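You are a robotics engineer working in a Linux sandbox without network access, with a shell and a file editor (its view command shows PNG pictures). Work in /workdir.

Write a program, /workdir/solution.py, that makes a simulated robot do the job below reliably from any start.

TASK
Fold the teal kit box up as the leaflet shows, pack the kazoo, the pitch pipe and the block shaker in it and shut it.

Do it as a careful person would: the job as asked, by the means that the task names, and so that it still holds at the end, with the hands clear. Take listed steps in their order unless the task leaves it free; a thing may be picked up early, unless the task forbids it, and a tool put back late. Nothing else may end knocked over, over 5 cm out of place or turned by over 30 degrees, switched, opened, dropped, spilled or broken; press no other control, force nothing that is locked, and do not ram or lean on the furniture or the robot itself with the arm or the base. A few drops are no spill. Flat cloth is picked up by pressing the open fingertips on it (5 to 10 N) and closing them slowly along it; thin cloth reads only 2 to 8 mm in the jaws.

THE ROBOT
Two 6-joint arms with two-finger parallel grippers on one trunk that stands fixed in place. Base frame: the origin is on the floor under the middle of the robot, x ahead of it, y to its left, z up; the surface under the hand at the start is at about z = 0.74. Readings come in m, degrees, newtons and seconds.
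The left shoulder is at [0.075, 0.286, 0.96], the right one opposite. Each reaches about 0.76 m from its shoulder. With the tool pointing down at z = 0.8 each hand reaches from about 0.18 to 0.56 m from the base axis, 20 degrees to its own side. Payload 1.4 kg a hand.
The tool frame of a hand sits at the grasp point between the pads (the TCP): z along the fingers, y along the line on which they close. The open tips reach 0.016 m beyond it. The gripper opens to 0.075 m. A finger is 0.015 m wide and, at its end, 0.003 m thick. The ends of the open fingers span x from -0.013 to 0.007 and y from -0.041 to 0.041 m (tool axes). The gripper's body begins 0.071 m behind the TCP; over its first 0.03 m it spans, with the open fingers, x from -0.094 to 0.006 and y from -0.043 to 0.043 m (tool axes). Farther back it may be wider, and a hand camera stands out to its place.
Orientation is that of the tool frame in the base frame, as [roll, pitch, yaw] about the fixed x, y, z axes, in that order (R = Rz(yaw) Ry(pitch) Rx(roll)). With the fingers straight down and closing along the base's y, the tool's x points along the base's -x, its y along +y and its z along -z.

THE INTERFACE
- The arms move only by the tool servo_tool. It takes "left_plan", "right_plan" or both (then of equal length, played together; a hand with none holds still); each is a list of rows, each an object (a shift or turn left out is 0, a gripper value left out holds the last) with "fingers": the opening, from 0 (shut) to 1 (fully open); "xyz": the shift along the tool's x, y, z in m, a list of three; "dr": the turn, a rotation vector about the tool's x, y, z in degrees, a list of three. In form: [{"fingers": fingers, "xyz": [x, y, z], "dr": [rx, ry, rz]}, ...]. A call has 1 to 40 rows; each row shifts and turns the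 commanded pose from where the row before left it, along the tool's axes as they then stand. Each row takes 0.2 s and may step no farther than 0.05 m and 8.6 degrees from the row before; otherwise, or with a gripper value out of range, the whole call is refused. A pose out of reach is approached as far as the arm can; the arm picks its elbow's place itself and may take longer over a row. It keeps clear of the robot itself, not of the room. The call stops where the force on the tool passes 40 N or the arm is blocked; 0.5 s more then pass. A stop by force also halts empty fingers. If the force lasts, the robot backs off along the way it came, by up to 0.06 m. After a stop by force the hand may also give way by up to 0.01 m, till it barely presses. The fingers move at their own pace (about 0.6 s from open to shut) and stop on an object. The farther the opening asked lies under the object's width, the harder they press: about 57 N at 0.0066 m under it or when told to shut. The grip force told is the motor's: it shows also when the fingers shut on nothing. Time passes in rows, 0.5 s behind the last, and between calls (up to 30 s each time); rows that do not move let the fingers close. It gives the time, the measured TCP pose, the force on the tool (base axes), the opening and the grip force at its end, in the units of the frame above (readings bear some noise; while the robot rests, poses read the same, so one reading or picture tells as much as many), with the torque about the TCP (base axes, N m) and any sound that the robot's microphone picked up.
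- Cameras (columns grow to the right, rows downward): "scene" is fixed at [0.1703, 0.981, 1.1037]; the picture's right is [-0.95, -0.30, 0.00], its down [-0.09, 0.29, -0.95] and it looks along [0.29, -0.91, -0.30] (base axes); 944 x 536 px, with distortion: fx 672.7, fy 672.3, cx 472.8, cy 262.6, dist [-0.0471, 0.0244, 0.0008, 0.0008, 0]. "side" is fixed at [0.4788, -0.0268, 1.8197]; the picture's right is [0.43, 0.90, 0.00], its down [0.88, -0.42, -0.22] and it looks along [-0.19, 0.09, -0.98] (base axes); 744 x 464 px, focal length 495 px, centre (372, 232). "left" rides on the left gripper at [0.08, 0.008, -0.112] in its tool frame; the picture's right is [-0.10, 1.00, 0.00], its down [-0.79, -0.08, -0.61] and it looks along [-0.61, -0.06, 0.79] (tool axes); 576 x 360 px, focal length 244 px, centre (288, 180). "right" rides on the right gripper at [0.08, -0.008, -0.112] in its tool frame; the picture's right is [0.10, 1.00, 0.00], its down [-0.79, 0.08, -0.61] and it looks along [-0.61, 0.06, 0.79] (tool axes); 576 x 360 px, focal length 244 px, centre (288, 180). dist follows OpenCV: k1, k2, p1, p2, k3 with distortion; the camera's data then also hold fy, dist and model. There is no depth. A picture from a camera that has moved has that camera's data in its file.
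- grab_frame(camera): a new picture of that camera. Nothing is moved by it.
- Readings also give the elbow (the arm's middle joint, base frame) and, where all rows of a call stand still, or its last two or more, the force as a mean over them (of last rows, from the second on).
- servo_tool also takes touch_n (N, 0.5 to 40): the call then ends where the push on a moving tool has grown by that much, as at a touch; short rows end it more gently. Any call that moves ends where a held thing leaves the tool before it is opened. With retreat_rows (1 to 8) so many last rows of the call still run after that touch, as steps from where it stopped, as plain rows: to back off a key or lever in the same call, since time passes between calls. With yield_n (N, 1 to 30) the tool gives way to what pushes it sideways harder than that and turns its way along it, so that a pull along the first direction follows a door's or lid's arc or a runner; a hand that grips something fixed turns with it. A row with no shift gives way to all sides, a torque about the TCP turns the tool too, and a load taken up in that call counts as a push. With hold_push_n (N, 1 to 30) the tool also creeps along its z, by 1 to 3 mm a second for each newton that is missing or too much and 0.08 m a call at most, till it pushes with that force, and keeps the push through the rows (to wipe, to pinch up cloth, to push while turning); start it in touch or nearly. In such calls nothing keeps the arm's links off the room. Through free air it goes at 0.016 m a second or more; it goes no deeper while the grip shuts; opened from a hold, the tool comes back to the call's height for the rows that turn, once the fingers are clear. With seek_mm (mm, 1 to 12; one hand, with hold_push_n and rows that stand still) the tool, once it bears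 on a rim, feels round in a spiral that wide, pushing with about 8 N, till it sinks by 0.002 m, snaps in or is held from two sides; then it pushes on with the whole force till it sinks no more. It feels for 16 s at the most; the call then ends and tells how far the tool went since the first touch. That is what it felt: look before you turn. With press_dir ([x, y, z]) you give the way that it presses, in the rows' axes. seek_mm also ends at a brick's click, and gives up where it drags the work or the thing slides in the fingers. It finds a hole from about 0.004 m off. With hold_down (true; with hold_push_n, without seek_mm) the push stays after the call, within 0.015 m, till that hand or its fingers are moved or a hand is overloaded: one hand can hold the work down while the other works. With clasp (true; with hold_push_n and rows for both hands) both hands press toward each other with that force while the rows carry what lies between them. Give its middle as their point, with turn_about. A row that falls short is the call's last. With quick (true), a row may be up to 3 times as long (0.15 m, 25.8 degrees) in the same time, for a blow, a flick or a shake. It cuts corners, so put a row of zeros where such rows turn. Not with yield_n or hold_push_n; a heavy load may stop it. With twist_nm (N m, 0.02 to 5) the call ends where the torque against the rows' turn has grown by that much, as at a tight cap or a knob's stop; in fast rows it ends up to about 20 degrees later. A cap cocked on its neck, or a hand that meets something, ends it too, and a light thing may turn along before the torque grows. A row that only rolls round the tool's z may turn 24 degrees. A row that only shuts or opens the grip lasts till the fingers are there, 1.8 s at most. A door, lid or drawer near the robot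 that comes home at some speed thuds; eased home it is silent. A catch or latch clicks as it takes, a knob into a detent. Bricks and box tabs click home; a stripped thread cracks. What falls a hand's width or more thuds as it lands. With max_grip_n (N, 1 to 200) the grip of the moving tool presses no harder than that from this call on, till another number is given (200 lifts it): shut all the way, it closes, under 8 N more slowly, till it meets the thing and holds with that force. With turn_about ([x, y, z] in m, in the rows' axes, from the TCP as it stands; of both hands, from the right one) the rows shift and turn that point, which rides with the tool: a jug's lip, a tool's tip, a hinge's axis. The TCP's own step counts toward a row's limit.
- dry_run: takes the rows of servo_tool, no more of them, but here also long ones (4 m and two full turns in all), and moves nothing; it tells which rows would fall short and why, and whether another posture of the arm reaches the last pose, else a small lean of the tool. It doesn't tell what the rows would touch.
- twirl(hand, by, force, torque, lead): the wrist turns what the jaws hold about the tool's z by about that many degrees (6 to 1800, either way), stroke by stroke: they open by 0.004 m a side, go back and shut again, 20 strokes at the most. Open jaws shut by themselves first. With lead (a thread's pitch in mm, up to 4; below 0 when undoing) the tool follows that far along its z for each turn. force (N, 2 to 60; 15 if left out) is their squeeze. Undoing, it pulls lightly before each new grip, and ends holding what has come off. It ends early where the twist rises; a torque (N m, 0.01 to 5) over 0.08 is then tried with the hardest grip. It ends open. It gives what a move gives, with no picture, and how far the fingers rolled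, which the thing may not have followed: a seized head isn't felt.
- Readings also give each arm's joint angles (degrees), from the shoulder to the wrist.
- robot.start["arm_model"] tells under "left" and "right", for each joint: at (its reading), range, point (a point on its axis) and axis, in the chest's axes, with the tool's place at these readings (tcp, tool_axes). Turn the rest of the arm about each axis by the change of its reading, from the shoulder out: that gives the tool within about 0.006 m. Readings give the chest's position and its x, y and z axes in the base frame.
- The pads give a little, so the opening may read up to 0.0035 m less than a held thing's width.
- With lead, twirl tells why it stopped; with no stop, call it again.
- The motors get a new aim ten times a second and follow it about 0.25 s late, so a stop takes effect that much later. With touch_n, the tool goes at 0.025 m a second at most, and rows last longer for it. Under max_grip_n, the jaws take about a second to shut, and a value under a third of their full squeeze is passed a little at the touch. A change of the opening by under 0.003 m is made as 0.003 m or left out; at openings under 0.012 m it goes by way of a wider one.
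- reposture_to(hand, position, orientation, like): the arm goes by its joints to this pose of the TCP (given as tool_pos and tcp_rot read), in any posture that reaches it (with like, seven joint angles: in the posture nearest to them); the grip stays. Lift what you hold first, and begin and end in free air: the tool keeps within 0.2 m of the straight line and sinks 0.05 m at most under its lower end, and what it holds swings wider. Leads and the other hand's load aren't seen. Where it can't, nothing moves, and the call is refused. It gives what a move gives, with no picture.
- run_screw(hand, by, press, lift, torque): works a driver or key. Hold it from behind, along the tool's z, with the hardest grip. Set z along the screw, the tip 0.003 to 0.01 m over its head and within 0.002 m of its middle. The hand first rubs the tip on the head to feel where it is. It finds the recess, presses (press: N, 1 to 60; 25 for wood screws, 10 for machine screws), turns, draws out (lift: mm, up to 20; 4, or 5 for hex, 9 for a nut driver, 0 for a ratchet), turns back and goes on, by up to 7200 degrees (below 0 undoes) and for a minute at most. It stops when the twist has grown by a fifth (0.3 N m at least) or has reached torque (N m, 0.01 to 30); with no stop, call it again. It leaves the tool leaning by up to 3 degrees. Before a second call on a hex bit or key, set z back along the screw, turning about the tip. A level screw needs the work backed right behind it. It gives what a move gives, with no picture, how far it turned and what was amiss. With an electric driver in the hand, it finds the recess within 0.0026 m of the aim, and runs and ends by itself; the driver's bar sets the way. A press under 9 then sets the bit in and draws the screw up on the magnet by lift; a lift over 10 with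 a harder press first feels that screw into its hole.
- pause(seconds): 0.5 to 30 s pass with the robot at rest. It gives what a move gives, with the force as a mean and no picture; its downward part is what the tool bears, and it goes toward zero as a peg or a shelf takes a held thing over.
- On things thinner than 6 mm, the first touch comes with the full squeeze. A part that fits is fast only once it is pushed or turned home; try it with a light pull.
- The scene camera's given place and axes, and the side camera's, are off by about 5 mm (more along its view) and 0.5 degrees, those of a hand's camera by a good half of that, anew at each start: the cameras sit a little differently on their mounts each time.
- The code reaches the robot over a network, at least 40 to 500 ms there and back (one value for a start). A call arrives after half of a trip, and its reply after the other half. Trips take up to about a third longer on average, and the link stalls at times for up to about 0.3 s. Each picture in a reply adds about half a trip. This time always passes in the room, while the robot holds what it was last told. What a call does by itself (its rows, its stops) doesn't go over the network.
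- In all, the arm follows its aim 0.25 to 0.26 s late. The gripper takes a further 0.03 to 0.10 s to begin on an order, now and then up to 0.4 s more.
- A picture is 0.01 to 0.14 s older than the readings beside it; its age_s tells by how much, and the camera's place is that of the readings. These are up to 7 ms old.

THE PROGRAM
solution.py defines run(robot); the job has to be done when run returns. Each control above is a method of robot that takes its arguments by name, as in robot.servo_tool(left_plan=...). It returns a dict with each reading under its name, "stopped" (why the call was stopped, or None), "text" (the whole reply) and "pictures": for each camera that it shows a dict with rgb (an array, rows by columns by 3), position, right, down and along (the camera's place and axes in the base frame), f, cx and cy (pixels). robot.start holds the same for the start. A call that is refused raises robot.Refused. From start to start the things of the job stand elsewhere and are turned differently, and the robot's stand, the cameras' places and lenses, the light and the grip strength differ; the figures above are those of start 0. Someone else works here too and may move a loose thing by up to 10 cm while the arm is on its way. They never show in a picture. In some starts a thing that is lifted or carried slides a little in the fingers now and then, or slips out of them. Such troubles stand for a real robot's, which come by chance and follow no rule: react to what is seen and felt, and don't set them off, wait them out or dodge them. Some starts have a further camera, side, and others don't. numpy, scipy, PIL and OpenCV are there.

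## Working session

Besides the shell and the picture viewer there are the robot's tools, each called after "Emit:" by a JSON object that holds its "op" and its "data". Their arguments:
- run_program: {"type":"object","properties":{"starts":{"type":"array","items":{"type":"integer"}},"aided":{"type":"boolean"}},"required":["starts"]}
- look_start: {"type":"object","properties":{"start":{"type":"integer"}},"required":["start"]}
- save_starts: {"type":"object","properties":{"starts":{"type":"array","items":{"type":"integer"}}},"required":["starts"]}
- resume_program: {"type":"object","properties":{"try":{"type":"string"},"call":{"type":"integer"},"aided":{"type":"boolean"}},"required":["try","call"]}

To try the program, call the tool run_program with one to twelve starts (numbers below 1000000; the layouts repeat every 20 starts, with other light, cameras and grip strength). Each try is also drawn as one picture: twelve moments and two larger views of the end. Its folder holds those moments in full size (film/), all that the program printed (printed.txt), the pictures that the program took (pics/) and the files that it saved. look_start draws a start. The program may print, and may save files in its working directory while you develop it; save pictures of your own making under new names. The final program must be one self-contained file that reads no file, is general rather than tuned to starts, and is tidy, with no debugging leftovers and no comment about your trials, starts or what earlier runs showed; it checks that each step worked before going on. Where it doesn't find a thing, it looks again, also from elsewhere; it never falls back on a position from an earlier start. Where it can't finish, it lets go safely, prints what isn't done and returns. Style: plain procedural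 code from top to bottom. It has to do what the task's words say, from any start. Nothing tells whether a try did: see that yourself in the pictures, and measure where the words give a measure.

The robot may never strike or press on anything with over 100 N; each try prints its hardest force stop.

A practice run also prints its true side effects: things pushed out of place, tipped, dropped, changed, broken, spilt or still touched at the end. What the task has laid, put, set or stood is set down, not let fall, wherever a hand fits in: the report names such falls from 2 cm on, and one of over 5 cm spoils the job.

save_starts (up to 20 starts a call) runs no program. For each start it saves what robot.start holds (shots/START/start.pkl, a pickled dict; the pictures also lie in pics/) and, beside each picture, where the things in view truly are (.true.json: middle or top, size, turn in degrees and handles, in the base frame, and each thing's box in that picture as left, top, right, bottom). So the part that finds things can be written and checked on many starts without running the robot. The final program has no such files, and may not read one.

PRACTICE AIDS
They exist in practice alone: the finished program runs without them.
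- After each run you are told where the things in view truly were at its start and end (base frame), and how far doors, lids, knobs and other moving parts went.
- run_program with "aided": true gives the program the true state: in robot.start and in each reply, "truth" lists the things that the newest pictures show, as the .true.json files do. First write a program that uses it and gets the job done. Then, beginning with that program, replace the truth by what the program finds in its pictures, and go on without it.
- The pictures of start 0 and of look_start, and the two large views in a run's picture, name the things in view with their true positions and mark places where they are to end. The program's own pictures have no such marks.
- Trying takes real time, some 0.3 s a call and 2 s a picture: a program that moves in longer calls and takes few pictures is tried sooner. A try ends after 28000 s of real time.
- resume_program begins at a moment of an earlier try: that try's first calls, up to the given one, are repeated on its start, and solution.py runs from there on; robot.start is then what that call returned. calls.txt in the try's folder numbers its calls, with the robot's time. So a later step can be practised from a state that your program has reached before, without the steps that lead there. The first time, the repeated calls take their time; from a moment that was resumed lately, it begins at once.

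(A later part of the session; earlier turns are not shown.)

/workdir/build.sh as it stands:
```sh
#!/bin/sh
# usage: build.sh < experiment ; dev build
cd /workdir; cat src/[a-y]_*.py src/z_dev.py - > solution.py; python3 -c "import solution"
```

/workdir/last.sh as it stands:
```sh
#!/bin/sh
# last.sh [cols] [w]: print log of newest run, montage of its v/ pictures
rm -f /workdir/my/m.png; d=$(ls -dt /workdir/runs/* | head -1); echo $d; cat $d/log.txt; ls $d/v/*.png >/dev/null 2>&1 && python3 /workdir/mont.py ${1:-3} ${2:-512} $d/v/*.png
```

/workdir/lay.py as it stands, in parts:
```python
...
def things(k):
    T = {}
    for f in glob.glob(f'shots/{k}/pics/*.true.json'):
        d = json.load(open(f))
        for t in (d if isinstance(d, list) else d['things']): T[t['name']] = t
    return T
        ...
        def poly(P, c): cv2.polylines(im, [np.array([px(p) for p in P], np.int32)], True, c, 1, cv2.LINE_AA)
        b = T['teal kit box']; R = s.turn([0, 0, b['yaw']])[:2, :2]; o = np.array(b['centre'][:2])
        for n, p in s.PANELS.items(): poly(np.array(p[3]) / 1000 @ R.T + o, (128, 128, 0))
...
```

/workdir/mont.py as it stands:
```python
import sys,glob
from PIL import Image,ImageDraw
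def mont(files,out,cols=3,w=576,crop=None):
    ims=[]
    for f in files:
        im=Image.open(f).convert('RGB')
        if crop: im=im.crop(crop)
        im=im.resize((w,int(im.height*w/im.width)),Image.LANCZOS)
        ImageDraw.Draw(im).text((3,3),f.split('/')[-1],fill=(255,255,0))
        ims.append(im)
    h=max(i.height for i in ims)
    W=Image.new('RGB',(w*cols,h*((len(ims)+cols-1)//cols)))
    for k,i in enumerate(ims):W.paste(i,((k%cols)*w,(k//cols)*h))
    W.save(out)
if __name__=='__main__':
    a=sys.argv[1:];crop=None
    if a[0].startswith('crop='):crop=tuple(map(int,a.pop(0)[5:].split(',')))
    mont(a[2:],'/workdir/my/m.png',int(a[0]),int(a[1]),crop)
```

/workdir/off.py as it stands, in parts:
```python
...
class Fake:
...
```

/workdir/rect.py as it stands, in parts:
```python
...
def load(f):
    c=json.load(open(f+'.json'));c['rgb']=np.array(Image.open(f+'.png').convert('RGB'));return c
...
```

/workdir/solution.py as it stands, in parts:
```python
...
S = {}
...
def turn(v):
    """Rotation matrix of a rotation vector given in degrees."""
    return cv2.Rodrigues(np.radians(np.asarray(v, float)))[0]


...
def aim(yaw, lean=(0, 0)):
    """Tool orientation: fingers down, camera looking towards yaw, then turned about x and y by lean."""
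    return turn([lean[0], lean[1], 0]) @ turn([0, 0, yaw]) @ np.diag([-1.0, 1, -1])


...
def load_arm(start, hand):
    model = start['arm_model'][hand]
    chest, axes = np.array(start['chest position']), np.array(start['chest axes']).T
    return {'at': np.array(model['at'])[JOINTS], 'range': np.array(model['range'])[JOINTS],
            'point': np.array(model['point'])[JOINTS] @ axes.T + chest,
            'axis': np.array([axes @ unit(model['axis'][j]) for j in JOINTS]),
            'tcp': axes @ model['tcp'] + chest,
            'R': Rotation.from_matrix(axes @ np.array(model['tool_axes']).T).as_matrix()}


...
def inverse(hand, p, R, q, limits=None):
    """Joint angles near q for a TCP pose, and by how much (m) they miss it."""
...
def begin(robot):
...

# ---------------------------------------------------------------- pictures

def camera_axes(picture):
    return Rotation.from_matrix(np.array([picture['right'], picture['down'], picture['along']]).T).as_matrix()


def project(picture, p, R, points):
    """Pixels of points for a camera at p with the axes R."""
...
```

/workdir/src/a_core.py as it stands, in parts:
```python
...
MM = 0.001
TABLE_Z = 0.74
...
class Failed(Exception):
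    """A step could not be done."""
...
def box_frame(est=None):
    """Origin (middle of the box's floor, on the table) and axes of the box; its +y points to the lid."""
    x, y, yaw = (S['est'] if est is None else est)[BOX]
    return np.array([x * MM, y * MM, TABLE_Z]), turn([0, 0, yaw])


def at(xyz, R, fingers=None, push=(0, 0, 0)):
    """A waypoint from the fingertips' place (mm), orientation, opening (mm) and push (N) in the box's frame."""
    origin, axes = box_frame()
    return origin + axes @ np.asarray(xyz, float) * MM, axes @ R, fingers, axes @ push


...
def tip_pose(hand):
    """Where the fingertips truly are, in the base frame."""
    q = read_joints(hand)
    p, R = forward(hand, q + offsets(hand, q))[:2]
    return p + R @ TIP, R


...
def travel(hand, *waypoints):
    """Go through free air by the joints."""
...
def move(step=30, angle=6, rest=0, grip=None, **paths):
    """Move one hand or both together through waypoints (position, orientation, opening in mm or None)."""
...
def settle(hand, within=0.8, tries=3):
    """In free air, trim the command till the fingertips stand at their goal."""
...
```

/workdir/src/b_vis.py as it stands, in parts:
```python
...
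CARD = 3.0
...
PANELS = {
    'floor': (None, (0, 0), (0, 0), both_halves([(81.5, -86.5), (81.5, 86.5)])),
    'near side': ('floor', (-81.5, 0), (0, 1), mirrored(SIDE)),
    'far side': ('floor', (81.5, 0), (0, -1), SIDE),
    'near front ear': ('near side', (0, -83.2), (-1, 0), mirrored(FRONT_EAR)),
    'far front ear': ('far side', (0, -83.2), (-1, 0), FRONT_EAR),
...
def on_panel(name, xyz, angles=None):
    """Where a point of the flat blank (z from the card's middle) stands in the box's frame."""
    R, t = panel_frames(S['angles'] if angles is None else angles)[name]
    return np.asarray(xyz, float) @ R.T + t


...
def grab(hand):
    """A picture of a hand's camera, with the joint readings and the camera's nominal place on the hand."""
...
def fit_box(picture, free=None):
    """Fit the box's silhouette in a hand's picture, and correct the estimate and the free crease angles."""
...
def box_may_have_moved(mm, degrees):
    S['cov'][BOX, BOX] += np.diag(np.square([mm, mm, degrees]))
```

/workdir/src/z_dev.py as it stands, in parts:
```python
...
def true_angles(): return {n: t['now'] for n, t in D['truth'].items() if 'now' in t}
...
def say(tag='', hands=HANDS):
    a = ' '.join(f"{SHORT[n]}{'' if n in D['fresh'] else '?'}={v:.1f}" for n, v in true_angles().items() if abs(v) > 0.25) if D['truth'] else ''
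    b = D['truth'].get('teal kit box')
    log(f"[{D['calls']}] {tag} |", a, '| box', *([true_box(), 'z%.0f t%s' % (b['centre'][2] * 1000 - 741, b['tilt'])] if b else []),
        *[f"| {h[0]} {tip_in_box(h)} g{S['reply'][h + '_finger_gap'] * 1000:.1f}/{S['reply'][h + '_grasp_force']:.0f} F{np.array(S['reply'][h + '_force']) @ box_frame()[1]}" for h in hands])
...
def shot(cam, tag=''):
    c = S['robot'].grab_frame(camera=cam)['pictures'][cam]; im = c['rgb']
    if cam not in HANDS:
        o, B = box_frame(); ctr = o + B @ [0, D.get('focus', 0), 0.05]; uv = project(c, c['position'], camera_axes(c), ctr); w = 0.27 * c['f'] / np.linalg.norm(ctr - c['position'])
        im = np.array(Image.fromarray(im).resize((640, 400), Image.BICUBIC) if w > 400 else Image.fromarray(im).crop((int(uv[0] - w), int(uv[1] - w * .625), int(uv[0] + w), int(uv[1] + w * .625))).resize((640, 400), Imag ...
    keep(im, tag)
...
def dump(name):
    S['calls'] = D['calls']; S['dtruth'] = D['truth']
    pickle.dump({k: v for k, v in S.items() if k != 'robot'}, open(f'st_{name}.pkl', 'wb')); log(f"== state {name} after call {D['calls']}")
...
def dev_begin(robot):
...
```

```bash
cd /workdir && ./last.sh 3 512
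```

```text
/workdir/runs/018_start13
TRIAL -53.5 25 31 (128, 129) [354.5  93.9  -3. ] {'near side': np.float64(42.33187351184377)}
[103] lean -27.5 | nS=96.6 | box [355. 103.  -3.] z0 t0 | l [-76.8   2.9  10.1] g30.7/0 F[-3.2 -1.1 16.8]
[105] released | nS=50.6 | box [356. 104.  -3.] z0 t0
TRIAL -53.5 25 31 (142, 142) [355.3  94.3  -3.1] {'near side': np.float64(49.80080558298968)}
[109] lean -26.8 | nS=100.4 | box [355. 103.  -3.] z0 t0 | l [-74.6   2.7   9.8] g30.7/0 F[-3.6 -0.7 16.2]
[111] waited | nS=100.4 | box [355. 103.  -3.] z0 t0
[112] released | nS=58.7 | box [355. 103.  -3.] z1 t0
TRIAL -53.5 30 26 (137, 138) [355.   94.   -3.2] {'near side': np.float64(57.723485962024036)}
[116] lean -31.2 | nS=114.3 | box [354. 103.  -3.] z0 t0 | l [-69.1   2.2   9.8] g26.2/0 F[-3.5  0.  17.6]
[118] released | nS=63.9 | box [354. 103.  -3.] z1 t0
TRIAL -53.5 30 20 (140, 140) [353.8  93.9  -3.3] {'near side': np.float64(62.968772488394656)}
[122] lean -31.5 | nS=121.5 | box [353. 103.  -3.] z0 t0 | l [-67.6   2.8   8.1] g19.8/0 F[-2.1 -1.4 16.9]
[124] released | nS=68.4 | box [353. 103.  -3.] z1 t0
TRIAL -34 30 30 (136, 136) [353.1  94.   -3.4] {'near side': np.float64(67.38887289985139)}
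[128] lean -31.5 | nS=134.4 nFE=-0.5 nBE=-0.5 | box [351. 103.  -3.] z0 t0 | l [-54.1   1.8  10.8] g30.7/3 F[-2.7  0.7 15.9]
[130] released | nS=75.1 nFE=-0.5 nBE=-0.5 | box [351. 103.  -3.] z1 t0
TRIAL -34 30 24 (133, 135) [351.8  93.5  -3.5] {'near side': np.float64(73.77508272716831)}
[134] lean -33.0 | nS=135.2 nFE=-1.8 nBE=-1.7 | box [349. 103.  -3.] z0 t0 | l [-58.5   4.5   9.6] g25.0/4 F[-4.3  0.2 14.7]
[136] released | nS=78.2 nFE=-1.3 nBE=-1.3 | box [350. 104.  -3.] z1 t0
TRIAL -34 30 18 (125, 132) [350.4  92.9  -3.7] {'near side': np.float64(76.97978646458755)}
[140] lean -34.7 | nS=135.8 nFE=-2.9 nBE=-2.9 | box [349. 103.  -3.] z0 t0 | l [-61.7   5.1   8.2] g18.9/4 F[-4.3 -0.1 14.4]
[142] released | nS=79.6 nFE=-1.1 nBE=-1.1 | box [352. 104.  -3.] z1 t0
TRIAL -34 25 15 (124, 128) [351.7  92.9  -3.6] {'near side': np.float64(78.33097803323435)}
[146] lean -30.7 | nS=135.2 nFE=-2.9 nBE=-2.9 | box [350. 104.  -3.] z0 t0 | l [-66.3   4.7   7. ] g16.0/4 F[-5.3 -2.1 14.5]
[148] released | nS=79.9 nFE=-1.1 nBE=-1.1 | box [354. 104.  -3.] z1 t0
TRIAL -34 15 12 (122, 126) [353.8  93.7  -3.4] {'near side': np.float64(78.68213169263551)}
[152] lean -22.1 | nS=124.0 nFE=-1.4 nBE=-1.4 | box [353. 104.  -3.] z0 t0 | l [-72.    4.3   5.1] g12.8/5 F[-4.1 -1.2 16.5]
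[154] released | nS=79.9 nFE=-1.4 nBE=-1.4 | box [357. 105.  -2.] z1 t0
[155] waited | nS=79.9 nFE=-1.4 nBE=-1.4 | box [357. 105.  -2.] z1 t0
== state a after call 155
```

```bash
cd /workdir
cat > top.py <<'E'
import pickle, numpy as np, cv2, sys
import solution as s
from lay import things
W, H, sc = 500, 380, 0.42   # px per mm
tiles = []
for k in range(20):
    st = pickle.load(open(f'shots/{k}/start.pkl', 'rb')); b = things(k)['teal kit box']; R = s.turn([0, 0, b['yaw']]); o = np.array([*b['centre'][:2], 0.74])
    u, v = np.meshgrid(np.arange(W), np.arange(H)); P = np.stack([(H * 0.55 - v) / sc, (W / 2 - u) / sc, 0 * u], -1) / 1000 @ R.T + o
    out = np.zeros((H, W, 3), np.uint8)
    for cam in ('right', 'left', 'scene', 'side'):
        if cam not in st['pictures'] or cam in ('left', 'right'): continue
        c = st['pictures'][cam]; uv = s.project(c, np.array(c['position']), s.camera_axes(c), P).astype(np.float32)
        im = cv2.remap(c['rgb'], uv[..., 0], uv[..., 1], cv2.INTER_LINEAR); ok = (uv[..., 0] > 0) & (uv[..., 1] > 0) & (uv[..., 0] < c['rgb'].shape[1]) & (uv[..., 1] < c['rgb'].shape[0]) & ((P - c['position']) @ np.array(c['along']) > 0.05)
        out[ok] = im[ok]
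    out = (255 * (out / 255) ** 0.7).astype(np.uint8)
    px = lambda p: (int(W / 2 - p[1] * sc), int(H * .55 - p[0] * sc))
    for x in range(-300, 400, 100):
        for y in range(-500, 600, 100): cv2.circle(out, px((x, y)), 1, (255, 255, 0), -1)
    for sg in (1, -1): cv2.circle(out, px((np.array([.06, sg * .3, .74]) - o) @ R * 1000), 6, (255, 0, 0), -1)
    cv2.putText(out, str(k), (5, 20), 0, 0.7, (255, 255, 255), 2); tiles.append(out)
cv2.imwrite('my/top.png', np.vstack([np.hstack(tiles[i:i + 4]) for i in range(0, 20, 4)])[..., ::-1])
E
python3 top.py
```

```text
(no output)
```

View /workdir/my/top.png

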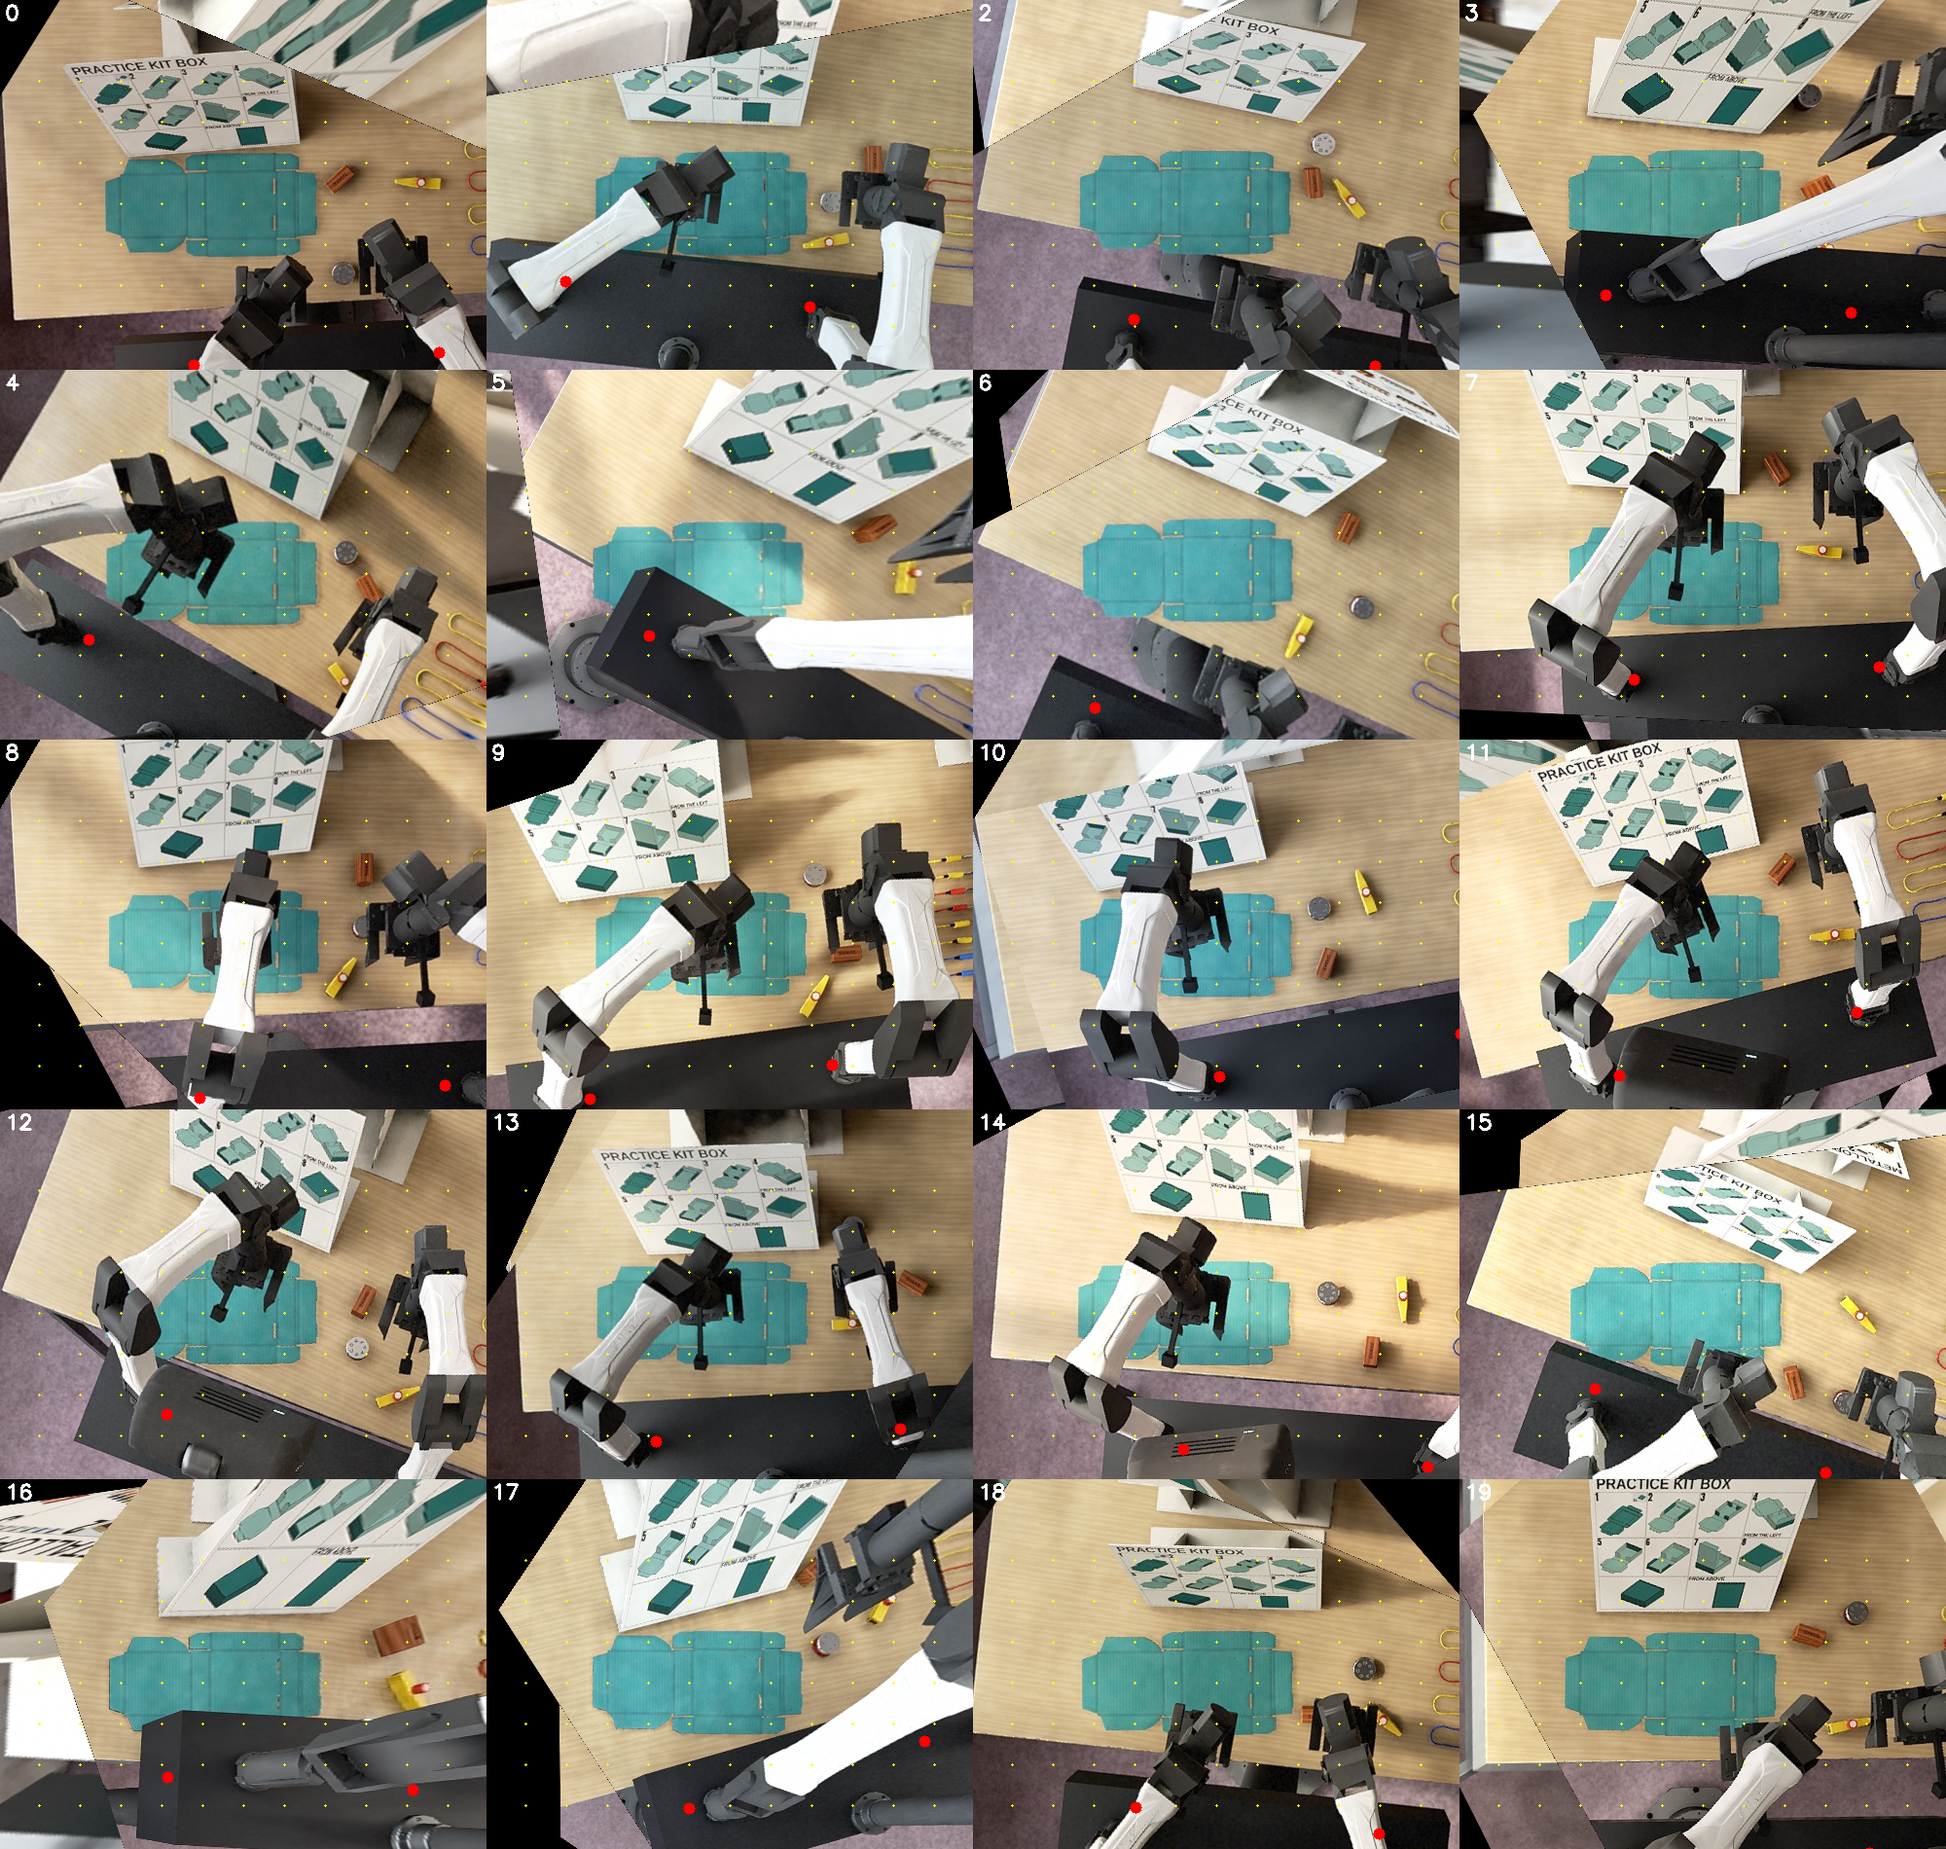

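```bash
cd /workdir && cat off.py && cat > rmap.py <<'E'
from off import *
import solution as s, numpy as np
s.begin(Fake(13))
print(s.S['arm']['left']['range'])
def margin(h, p, R):
    best = -99
    for q0 in (s.S['hand'][h]['q'],):
        arm = s.S['arm'][h]
        q, miss = s.inverse(h, p - R @ s.TIP, R, q0, arm['range'] + [-40, 40])
        if miss < 1e-3: best = max(best, np.minimum(q - arm['range'][:, 0], arm['range'][:, 1] - q).min())
    return best
for name, Rs in (('near, yaw-90', [s.aim(-90, (0, -3)), s.aim(-90, (0, 32))]), ('near, yaw+90', [s.aim(90, (0, -3)), s.aim(90, (0, 32))]), ('far yaw-90', [s.aim(-90, (0, 3)), s.aim(-90, (0, -32))]), ('far yaw+90', [s.aim(90, (0, 3)), s.aim(90, (0, -32))]),
    ('IW yaw0', [s.aim(0, (3, 0)), s.aim(0, (-32, 0))]), ('LF yaw0', [s.aim(0, (-3, 0)), s.aim(0, (32, 0))])):
    print(name); print('     ', *['%4d' % y for y in range(600, -250, -50)])
    for x in range(560, 150, -40):
        print('%4d:' % x, *['%4d' % min(margin('left', np.array([x, y, 742]) / 1000, R) for R in Rs) for y in range(600, -250, -50)])
E
python3 rmap.py
```

```text
# offline helper: loads the dev build without a robot
import pickle,numpy as np
exec(''.join(open(f).read() for f in sorted(__import__('glob').glob('/workdir/src/*.py'))))
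class Fake:
    def __init__(s,n): s.start=pickle.load(open(f'/workdir/shots/{n}/start.pkl','rb'))
[[-148.  173.]
 [ -88.  118.]
 [   2.  175.]
 [ -88.   88.]
 [   2.  178.]
 [-118.  118.]]
near, yaw-90
       600  550  500  450  400  350  300  250  200  150  100   50    0  -50 -100 -150 -200
 560:  -99  -99  -99  -99  -99  -99  -99  -99  -99  -99  -99  -99  -99  -99  -99  -99  -99
 520:  -99  -99  -99  -99  -99  -99  -99  -99  -99  -99  -99  -99  -99  -99  -99  -99  -99
 480:  -99  -99  -99  -99  -99  -99  -99  -99  -99  -99  -99  -99  -99  -99  -99  -99  -99
 440:  -99  -99  -99   -9   -5   -4   -4   -7  -19  -99  -99  -99  -99  -99  -99  -99  -99
 400:  -99   -3    2    5    7    8    7    6    3   -1  -17  -99  -99  -99  -99  -99  -99
 360:  -13   -7    0    7   16   16   16   15   13   10    5   -4  -99  -99  -99  -99  -99
 320:  -17  -11   -3    5   15   23   23   22   21   18   14    9   -1  -99  -99  -99  -99
 280:  -22  -16   -8    1   13   24   25   29   28   25   22   17   11   -3  -99  -99  -99
 240:  -28  -22  -14   -3    9   15   16   20   27   32   29   25   19   10  -99  -99  -99
 200:  -35  -29  -22  -11    4    6    8   13   21   30   35   32   27   19    6  -99  -99
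 160:  -99  -38  -31  -21   -3   -1    0    6   15   25   37   38   33   27   17  -99  -99
near, yaw+90
       600  550  500  450  400  350  300  250  200  150  100   50    0  -50 -100 -150 -200
 560:  -99  -99  -99  -99  -99  -99  -99  -99  -99  -99  -99  -99  -99  -99  -99  -99  -99
 520:  -99  -99  -99  -99  -99  -99  -99  -99  -99  -99  -99  -99  -99  -99  -99  -99  -99
 480:  -99  -99  -99  -99  -99  -99  -99  -99  -99  -99  -99  -99  -99  -99  -99  -99  -99
 440:  -99  -99  -99  -99  -19   -7   -4   -4   -5   -9  -99  -99  -99  -99  -99  -99  -99
 400:  -99  -99  -17   -1    3    6    7    8    7    5    2   -3  -99  -99  -99  -99  -99
 360:  -99   -4    5   10   13   15   16   16   16    7    0   -7  -13  -18  -99  -99  -99
 320:   -1    9   14   18   21   22   23   24   15    5   -3  -11  -17  -22  -26  -99  -99
 280:   11   17   22   25   28   29   25   24   13    1   -8  -16  -22  -27  -31  -99  -99
 240:   19   25   29   32   27   20   16   15    9   -3  -14  -22  -28  -32  -36  -39  -99
 200:   27   32   35   30   21   13    8    6    4  -11  -22  -29  -35  -38  -99  -99  -99
 160:   33   38   37   25   15    6    0   -1   -3  -21  -31  -38  -99  -99  -99  -99  -99
far yaw-90
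       600  550  500  450  400  350  300  250  200  150  100   50    0  -50 -100 -150 -200
 560:  -99  -99    5   15   19   21   20   17    8  -99  -99  -99  -99  -99  -99  -99  -99
 520:  -99    2    7   14   20   27   32   30   27   21   10  -99  -99  -99  -99  -99  -99
 480:   -5    0    5   12   19   27   33   38   36   32   26   16  -99  -99  -99  -99  -99
 440:   -9   -3    2   10   18   26   33   36   41   40   35   28   17  -99  -99  -99  -99
 400:  -13   -7    0    7   16   22   23   27   33   41   41   36   28   13  -99  -99  -99
 360:  -19  -12   -5    4   14   13   14   18   25   34   44   42   35   25  -99  -99  -99
 320:  -25  -19  -11   -1    6    4    5   10   18   28   38   46   40   32   19  -99  -99
 280:  -32  -27  -19   -8   -1   -4   -2    3   12   23   34   47   45   37   26  -99  -99
 240:  -99  -36  -30  -19   -8  -14  -10   -1    8   20   32   45   48   41   31   13  -99
 200:  -99  -99  -99  -36  -20  -21  -17   -4    7   19   31   44   51   44   35   21  -99
 160:  -99  -99  -99  -99  -99  -15  -13   -2    8   20   32   45   53   46   38   25  -99
far yaw+90
       600  550  500  450  400  350  300  250  200  150  100   50    0  -50 -100 -150 -200
 560:  -99  -99  -99  -99    9   17   20   21   19   15    3  -99  -99  -99  -99  -99  -99
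 520:  -99  -99   10   21   27   30   32   27   20   14    7    2  -99  -99  -99  -99  -99
 480:  -99   16   26   32   36   38   33   27   19   12    5    0   -5  -10  -99  -99  -99
 440:   17   28   35   40   41   36   33   26   18   10    2   -3   -9  -14  -18  -99  -99
 400:   28   36   41   41   33   27   23   22   16    7    0   -7  -13  -18  -23  -99  -99
 360:   35   42   44   34   25   18   14   13   14    4   -5  -12  -19  -24  -28  -31  -99
 320:   40   46   38   28   18   10    5    4    6   -1  -11  -19  -25  -30  -33  -36  -39
 280:   45   47   34   23   12    3   -2   -4   -1   -8  -19  -27  -32  -36  -39  -99  -99
 240:   48   45   32   20    8   -1  -10  -14   -8  -19  -30  -36  -99  -99  -99  -99  -99
 200:   51   44   31   19    7   -4  -17  -21  -20  -36  -99  -99  -99  -99  -99  -99  -99
 160:   53   45   32   20    8   -2  -13  -15  -99  -99  -99  -99  -99  -99  -99  -99  -99
IW yaw0
       600  550  500  450  400  350  300  250  200  150  100   50    0  -50 -100 -150 -200
 560:  -99  -99  -99  -99  -99  -99  -99  -99  -99  -99  -99  -99  -99  -99  -99  -99  -99
 520:  -99  -99  -99  -99  -99    0   17   25   22   14  -99  -99  -99  -99  -99  -99  -99
 480:  -99  -99  -99  -99   10   21   29   36   33   30   23   10  -99  -99  -99  -99  -99
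 440:  -99  -99  -99   10   21   30   37   44   41   38   34   27   15  -99  -99  -99  -99
 400:  -99  -99    7   19   28   36   43   50   48   45   41   35   28   14  -99  -99  -99
 360:  -99    2   15   25   33   41   48   55   53   50   46   41   35   26  -99  -99  -99
 320:   -9   10   20   29   37   45   48   50   47   47   48   46   40   33   21  -99  -99
 280:    2   14   24   32   40   38   38   40   37   36   38   42   45   38   28    9  -99
 240:    7   18   27   35   32   29   28   30   27   26   28   33   39   42   33   20  -99
 200:   10   21   29   29   23   20   19   21   18   17   19   24   32   41   37   26  -99
 160:   13   22   31   22   15   11   10   13    8    7   10   16   25   35   40   29    9
LF yaw0
       600  550  500  450  400  350  300  250  200  150  100   50    0  -50 -100 -150 -200
 560:  -99  -99  -99  -99  -99  -99  -99  -99  -99  -99  -99  -99  -99  -99  -99  -99  -99
 520:  -99  -99  -99   14   22   25   17    1  -99  -99  -99  -99  -99  -99  -99  -99  -99
 480:  -99    9   23   30   33   36   29   21   10  -99  -99  -99  -99  -99  -99  -99  -99
 440:   15   27   33   38   41   44   37   30   21   10  -99  -99  -99  -99  -99  -99  -99
 400:   28   35   41   45   48   50   43   36   28   19    7  -99  -99  -99  -99  -99  -99
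 360:   35   41   46   50   53   55   49   41   33   25   15    2  -99  -99  -99  -99  -99
 320:   40   46   48   47   47   50   48   45   37   29   20   10   -8  -99  -99  -99  -99
 280:   45   42   38   36   37   40   38   38   40   33   24   14    2  -99  -99  -99  -99
 240:   39   33   28   26   27   30   28   29   32   35   27   18    7  -17  -99  -99  -99
 200:   32   24   19   17   18   21   19   20   23   29   29   21   10   -4  -99  -99  -99
 160:   25   17   10    7    8   13   10   11   15   22   31   22   13    0  -99  -99  -99
```

```bash
cd /workdir && cat > src/d_fold.py <<'E'


# ---------------------------------------------------------------- folding

UP = np.array([0, 0, 1.0])
STANDS = 76          # degrees at which a well creased flap stays; the card springs back from anything more
# Flaps that one hand raises from the table: the crease that it works at, and the middle of the flap's free edge.
FLAPS = {'near side': ('near side', (-126.6, 0)), 'far side': ('far side', (126.6, 0)),
         'inner wall': ('wall top', (0, -180.8)), 'lid flap': ('lid flap', (0, 331.2)),
         'near wing': ('near wing', (-113.5, 226)), 'far wing': ('far wing', (113.5, 226))}


def angle(*names):
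    return sum(S['angles'].get(name, 0) for name in names)


def pinch(hand, name, yaw, inside, roll, last_gap=None, seconds=0):
    """Pin the panel with one fingertip, inside mm from the flap's crease, and raise the flap with the other.

    The outer pad takes the flap's edge and the hand rolls about the inner fingertip. With last_gap the
    fingers then close that far, which lays the flap over, and keep it so for some seconds.
    """
    crease, middle = FLAPS[name]
    axis = np.array([*PANELS[crease][2], 0.0])
    inward = np.cross(axis, UP)
    tip = np.array([*middle, 2.0])
    tip += inward * ((np.array([*PANELS[crease][1], 0]) - tip) @ inward + inside)
    edge = on_panel(name, (*middle, -CARD / 2))
    span = (tip - edge) @ inward
    wide = min(75, max(span, inside) + 8)
    press = (0, 0, -19)

    def pose(rolled, gap, z=0, push=press, squeeze=0):
        Q = turn(axis * rolled)
        return at(tip + z * UP - Q @ inward * gap / 2, Q @ aim(yaw), gap - squeeze, push)

    free = (0, 0, 0)
    move(step=15, **{hand: [pose(-3, wide, edge[2] + 20, free), pose(-3, wide, 7, free)]})
    settle(hand)
    move(step=4, **{hand: [pose(-3, wide, 0, free), pose(-3, wide)]})
    if last_gap is None:
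        move(grip=7, rest=3, **{hand: [pose(-2.5, span, squeeze=5)]})
        move(angle=3, **{hand: [pose(roll * s, span - 6 * s * s, squeeze=4) for s in (0.25, 0.5, 0.75, 1)]})
    else:
        move(grip=20, angle=4, step=1.6, rest=1, **{hand: [pose(0, span), pose(roll, max(span - 8, last_gap)), pose(roll, last_gap)]})
    if seconds:
        S['reply'] = S['robot'].pause(seconds=seconds)
    say(f'   pinch {name} a{inside:.0f} r{roll} g{last_gap}', [hand])
    move(step=15, **{hand: [pose(roll, wide), pose(0, wide), pose(0, wide, 0, free), pose(0, wide, 65, free)]})


def raise_flap(hand, name, yaw, goal=STANDS):
    """Work a flap up, stroke by stroke, till it stays at the goal's angle."""
    crease, middle = FLAPS[name]
    creases = list(dict.fromkeys([crease, name]))
    length = abs(np.cross([*PANELS[crease][2], 0], UP)[:2] @ (np.array(middle) - PANELS[crease][1]))
    for _ in range(9):
        box_may_have_moved(3, 0.7)
        n = fit_box(grab(hand), {c: 20 / len(creases) for c in creases})
        now = angle(*creases)
        say(f'{name} seen {now:.1f} n{n}/{S["fit"][3]}', [])
        room = 67 - length * np.cos(np.radians(now))
        if now >= goal:
            return
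        if now < 24:
            pinch(hand, name, yaw, min(16, room), 20 if now < 6 else 32, seconds=0 if now < 6 else 2)
            expected = 10 if now < 6 else 29
        elif now < 55:
            pinch(hand, name, yaw, min(room, 0.65 * length), 29, 0.4 * length, 2)
            expected = 66
        else:
            pinch(hand, name, yaw, min(room, 0.95 * length), 29, 0.55 * length, 12)
            expected = 79
        S['angles'].update({c: expected / len(creases) for c in creases})
    raise Failed(f'the {name} does not stay up')


def hold_down(hand, xy, R, newtons=12):
    travel(hand, at((*xy, 75), R, 0))
    move(step=20, **{hand: [at((*xy, 12), R, 0)]})
    move(step=4, **{hand: [at((*xy, 2), R, 0), at((*xy, 2), R, 0, (0, 0, -newtons))]})


def lift(hand, height=75):
    """Take the push off and go straight up till the fingertips are this high."""
    p, R = S['hand'][hand]['goal']
    move(step=15, **{hand: [(p, R, None, np.zeros(3)), (np.r_[p[:2], TABLE_Z + height * MM], R, None, np.zeros(3))]})


def fold_ear(hand, name, R):
    """Sweep an ear round with the shut fingers, well past its place, and keep it there till it sets."""
    across, along = np.sign(np.mean(PANELS[name][3], 0))
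    crease_y = PANELS[name][1][1]

    def pose(degrees, clear=0, z=31):
        folded = {**S['angles'], name: degrees}
        point = on_panel(name, (across * (81.5 + z), crease_y + along * 30, -7 - clear), folded)
        return at(point + 6 * R[:, 0] * -1, R, 0)

    start = angle(name)
    above = pose(start, 10)
    travel(hand, (above[0] + 0.04 * UP, *above[1:]))
    move(step=10, **{hand: [above]})
    move(step=6, **{hand: [pose(degrees) for degrees in np.linspace(start, 140, 14)]})
    S['reply'] = S['robot'].pause(seconds=10)
    say(f'   ear {name}', [hand])
    move(step=10, **{hand: [pose(degrees) for degrees in (125, 110, 95, 80)] + [pose(72, 5)]})
    lift(hand)
    S['angles'][name] = 78
E
cat > exp.py <<'E'
def exp(robot):
    dev_begin(robot)
    travel('left', at((-70, 0, 70), aim(-90), 70))
    raise_flap('left', 'near side', -90); dump('near')
    travel('left', at((70, 0, 70), aim(-90), 70))
    raise_flap('left', 'far side', -90); shot('left', 'sides'); shot('scene', 'sides'); dump('sides')
    hold_down('left', (0, 70), aim(-70, (-20, 0)))
    for name, yaw in (('near front ear', 67), ('far front ear', 105)):
        fold_ear('right', name, aim(yaw, (10, -8))); say(name); shot('right', name)
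    shot('left', 'front ears'); dump('fears')
E
./build.sh < exp.py
```

```text
(no output)
```

Emit:
{"op": "run_program", "data": {"starts": [13], "aided": true}}

```text
start 13: the program ran to its end; ended at 162 s after 76 calls; force stops 1, the hardest at 40 N; side effects: none; picture: runs/019_start13/film.png
truly, at the start (base frame, m): teal kit box middle [0.365, 0.103, 0.741], turned -3.0 degrees; kazoo middle [0.323, -0.196, 0.753], turned 91.0 degrees; teal kit box inside top [0.365, 0.104, 0.743], turned -3.0 degrees; pitch pipe middle [0.555, -0.205, 0.749], turned 166.0 degrees; block shaker middle [0.412, -0.341, 0.755], turned -123.0 degrees; teal kit box left side middle [0.261, 0.108, 0.741], turned to 0.0 degrees (shut 90.0, open 0.0); teal kit box front wall middle [0.359, -0.007, 0.741], turned to -0.0 degrees (shut 90.0, open 0.0); teal kit box left front ear middle [0.255, -0.003, 0.741], turned to -0.0 degrees (shut 90.0, open 0.0); teal kit box wall top middle [0.357, -0.032, 0.741], turned to -0.0 degrees (shut 90.0, open 0.0); teal kit box inner wall middle [0.356, -0.058, 0.741], turned to 0.0 degrees (shut 90.0, open 0.0); teal kit box back wall middle [0.371, 0.212, 0.741], turned to -0.0 degrees (shut 90.0, open 0.0); teal kit box right side middle [0.469, 0.097, 0.741], turned to 0.0 degrees (shut 90.0, open 0.0); teal kit box left back ear middle [0.267, 0.217, 0.741], turned to 0.0 degrees (shut 90.0, open 0.0); teal kit box right front ear middle [0.462, -0.015, 0.741], turned to -0.0 degrees (shut 90.0, open 0.0); teal kit box right back ear middle [0.475, 0.205, 0.741], turned to 0.0 degrees (shut 90.0, open 0.0); leaflet middle [0.61, 0.089, 0.873], turned -91.0 degrees
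truly, at the end (base frame, m): teal kit box middle [0.397, 0.106, 0.741], turned -1.0 degrees; kazoo middle [0.323, -0.196, 0.753], turned 91.0 degrees; teal kit box inside top [0.397, 0.108, 0.743], turned -1.0 degrees; pitch pipe middle [0.555, -0.205, 0.749], turned 166.0 degrees; block shaker middle [0.412, -0.341, 0.755], turned -123.0 degrees; teal kit box left side middle [0.296, 0.108, 0.753], turned to 30.3 degrees (shut 90.0, open 0.0); teal kit box left front ear middle [0.294, -0.004, 0.753], turned to 0.0 degrees (shut 90.0, open 0.0); teal kit box left back ear middle [0.299, 0.217, 0.753], turned to 0.0 degrees (shut 90.0, open 0.0); teal kit box front wall middle [0.395, -0.003, 0.742], turned to 0.1 degrees (shut 90.0, open 0.0); teal kit box back wall middle [0.4, 0.215, 0.742], turned to 0.0 degrees (shut 90.0, open 0.0); teal kit box wall top middle [0.394, -0.029, 0.742], turned to -0.0 degrees (shut 90.0, open 0.0); teal kit box inner wall middle [0.393, -0.055, 0.742], turned to -0.0 degrees (shut 90.0, open 0.0); teal kit box right side middle [0.501, 0.104, 0.742], turned to 0.2 degrees (shut 90.0, open 0.0); teal kit box left lid wing middle [0.308, 0.324, 0.742], turned to 0.0 degrees (shut 90.0, open 0.0); teal kit box right front ear middle [0.499, -0.008, 0.742], turned to 0.1 degrees (shut 90.0, open 0.0); teal kit box right back ear middle [0.503, 0.212, 0.742], turned to 0.1 degrees (shut 90.0, open 0.0)
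truly, parts that move: teal kit box left side turns from 90 (shut) to 0 (open) degrees: 0 at the start, 0 to 58 on the way, 30.3 at the end; teal kit box front wall turns from 90 (shut) to 0 (open) degrees: -0 at the start, -0 to 0.3 on the way, 0.1 at the end; teal kit box left front ear turns from 90 (shut) to 0 (open) degrees: -0 at the start, -0 to -0 on the way, 0 at the end; teal kit box wall top turns from 90 (shut) to 0 (open) degrees: -0 at the start, -0 to -0 on the way, -0 at the end; teal kit box inner wall turns from 90 (shut) to 0 (open) degrees: 0 at the start, 0 to 0 on the way, -0 at the end; teal kit box back wall turns from 90 (shut) to 0 (open) degrees: -0 at the start, -0 to 0.1 on the way, 0 at the end; teal kit box right side turns from 90 (shut) to 0 (open) degrees: 0 at the start, 0 to 0.2 on the way, 0.2 at the end; teal kit box left back ear turns from 90 (shut) to 0 (open) degrees: 0 at the start, 0 to 0 on the way, 0 at the end
```

```bash
cd /workdir && ./last.sh 3 512
```

```text
/workdir/runs/019_start13
[4] near side seen 0.1 n137/137 |  | box [365. 103.  -3.] z0 t0
[11]    pinch near side a16 r20 gNone | nS=3.5 | box [364. 102.  -3.] z0 t0 | l [-91.3  -1.5  12. ] g49.9/0 F[-2.  -1.1 20.5]
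[13] near side seen 4.1 n127/127 | nS=3.5 | box [364. 102.  -3.] z1 t0
[20]    pinch near side a16 r20 gNone | nS=31.2 | box [363. 102.  -3.] z0 t0 | l [-96.   -0.   12.7] g53.8/6 F[-4.6 -1.2 20.9]
[22] near side seen 9.6 n120/123 | nS=9.8 | box [363. 102.  -3.] z1 t0
[30]    pinch near side a16 r32 gNone | nS=20.3 | box [364. 102.  -3.] z0 t0 | l [-92.7   2.6  17.6] g50.6/0 F[ 0.3 -1.7 18.2]
[32] near side seen 19.3 n118/118 | nS=20.3 | box [364. 102.  -3.] z1 t0
[40]    pinch near side a16 r32 gNone | nS=57.9 | box [365. 102.  -3.] z0 t0 | l [-89.5  -0.2  16.6] g48.3/0 F[-2.1 -0.3 18.2]
[42] near side seen 27.9 n121/122 | nS=29.4 | box [365. 102.  -3.] z1 t0
[49]    pinch near side a27 r29 g18.04 | nS=47.8 FW=0.3 | box [377. 104.  -2.] z0 t0 | l [-86.6   2.9  15.7] g40.0/16 F[-2.2 -3.  20.1]
[51] near side seen 27.4 n119/120 | nS=26.9 FW=0.3 | box [378. 104.  -2.] z0 t0
[58]    pinch near side a27 r29 g18.04 | nS=37.8 | box [391. 106.  -1.] z0 t0 | l [-85.1  -0.1  15.2] g40.6/15 F[-2.7 -1.3 20.5]
[60] near side seen 25.4 n122/123 | nS=23.4 | box [391. 106.  -1.] z1 t0
[67]    pinch near side a26 r29 g18.04 | nS=30.4 | box [388. 105.  -2.] z0 t0 | l [-68.8   0.4   7.9] g19.5/0 F[-2.7 -1.5 18.5]
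[69] near side seen 29.4 n122/123 | nS=30.4 | box [388. 106.  -2.] z1 t0
ERR Failed('a move was cut short: stopped in row 21 (left hand): the force on the tool passed its limit at 40 N (the readings are from after the stop); the commanded pose is now the measured one') ["exp:raise_flap('left', 'near side', -90); dump('near')", 'raise_flap:pinch(hand, name, yaw, min(room, 0.65 * length), 29, 0.4 * length, 2)', 'pinch:move(grip=20, angle=4, step=1.6, rest=1, **{hand: [pose(0, span), pose', 'move:play({hand: solve(hand, poses[hand] + poses[hand][-1:] * rest) for han']
[75] end | nS=30.3 | box [397. 106.  -1.] z0 t0 | l [-93.4   3.3  21.5] g45.4/0 F[-0.1  0.1  1. ] | r [ -72.4 -478.8  200. ] g0.0/40 F[-0.   0.6 -0.7]
```

```bash
cd /workdir && python3 - <<'E'
s=open('src/d_fold.py').read()
a=s.index("def pinch("); b=s.index("def hold_down")
s=s[:a]+'''def pinch(hand, name, yaw, inside, roll, last_gap=None, seconds=0):
    """Pin the panel with one fingertip, inside mm from the flap's crease, and raise the flap with the other.

    The outer pad takes the flap's edge and the hand rolls about the inner fingertip. With last_gap the
    fingers then close that far, which lays the flap over, and keep it so for some seconds.
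    """
    crease, middle = FLAPS[name]
    axis = np.array([*PANELS[crease][2], 0.0])
    inward = np.cross(axis, UP)
    tip = np.array([*middle, 2.0])
    tip += inward * ((np.array([*PANELS[crease][1], 0]) - tip) @ inward + inside)
    edge = on_panel(name, (*middle, -CARD / 2))
    span = (tip - edge) @ inward
    wide = min(75, max(span, inside) + 7)
    press, free = (0, 0, -P['N']), (0, 0, 0)

    def pose(rolled, gap, z=0, push=press, order=None):
        Q = turn(axis * rolled)
        return at(tip + z * UP - Q @ inward * gap / 2, Q @ aim(yaw), gap if order is None else order, push)

    def note(tag):
        y = box_frame()[1].T @ tip_pose(hand)[1][:, 1]; y *= np.sign(y @ inward); r = -np.degrees(np.arcsin(y[2]))
        e = on_panel(name, (*middle, -CARD / 2), true_angles()); g = S['reply'][hand + '_finger_gap'] * 1000
        xi = e @ inward + (g - (e[2] - 3) * np.sin(np.radians(r))) / np.cos(np.radians(r))
        say(f'   {tag} roll {r:.1f} a {xi - np.array([*PANELS[crease][1], 0]) @ inward:.1f}/{inside:.0f} s {(e[2] - 3) * np.cos(np.radians(r)) - (xi - e @ inward) * np.sin(np.radians(r)):.1f}', [hand])

    move(step=15, **{hand: [pose(-3, wide, edge[2] + 20, free), pose(-3, wide, 7, free)]})
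    settle(hand)
    move(step=4, **{hand: [pose(-2.5, wide, 0, free), pose(-2.5, wide)]})
    if last_gap is None:
        shrink = np.radians(roll) * (edge[2] + 0.2 * inside) * inside / (span - inside + 8)
        order = span - shrink - 9
        move(grip=P['G'], rest=2, **{hand: [pose(-2.5, span, order=order)]})
        note('closed')
        move(angle=3, **{hand: [pose(-4.5, span, order=order)] * (2 if edge[2] < 5 else 0) + [pose(roll * s, span - shrink * s ** 1.5, order=order) for s in (0.25, 0.5, 0.75, 1)]})
    else:
        move(grip=14, angle=4, step=1.6, rest=1, **{hand: [pose(-2, span), pose(-2, span - 9), pose(roll, max(span - 20, last_gap)), pose(roll, last_gap)]})
    if seconds:
        S['reply'] = S['robot'].pause(seconds=seconds)
    note(f'r{roll} g{last_gap}')
    move(step=15, **{hand: [pose(roll, wide), pose(0, wide), pose(0, wide, 0, free), pose(0, wide, 65, free)]})


P = {'N': 26, 'G': 6}


def raise_flap(hand, name, yaw, goal=STANDS):
    """Work a flap up, stroke by stroke, till it stays at the goal's angle."""
    crease, middle = FLAPS[name]
    creases = list(dict.fromkeys([crease, name]))
    length = abs(np.cross([*PANELS[crease][2], 0], UP)[:2] @ (np.array(middle) - PANELS[crease][1]))
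    for _ in range(9):
        box_may_have_moved(3, 0.7)
        n = fit_box(grab(hand), {c: 20 / len(creases) for c in creases})
        now = angle(*creases)
        say(f'{name} seen {now:.1f} n{n}/{S["fit"][3]}', [])
        room = 68 - length * np.cos(np.radians(now))
        if now >= goal:
            return
        if now < 41:
            pinch(hand, name, yaw, min(18 if now < 6 else 28, room), 32, seconds=4)
            expected = 20 if now < 6 else now + 15
        elif now < 60:
            pinch(hand, name, yaw, min(room, 0.75 * length), 29, 0.45 * length, 4)
            expected = 70
        else:
            pinch(hand, name, yaw, min(room, 0.95 * length), 29, 0.55 * length, 12)
            expected = 79
        S['angles'].update({c: expected / len(creases) for c in creases})
    raise Failed(f'the {name} does not stay up')


'''+s[b:]
open('src/d_fold.py','w').write(s)
E
./build.sh < exp.py
```

```text
(no output)
```

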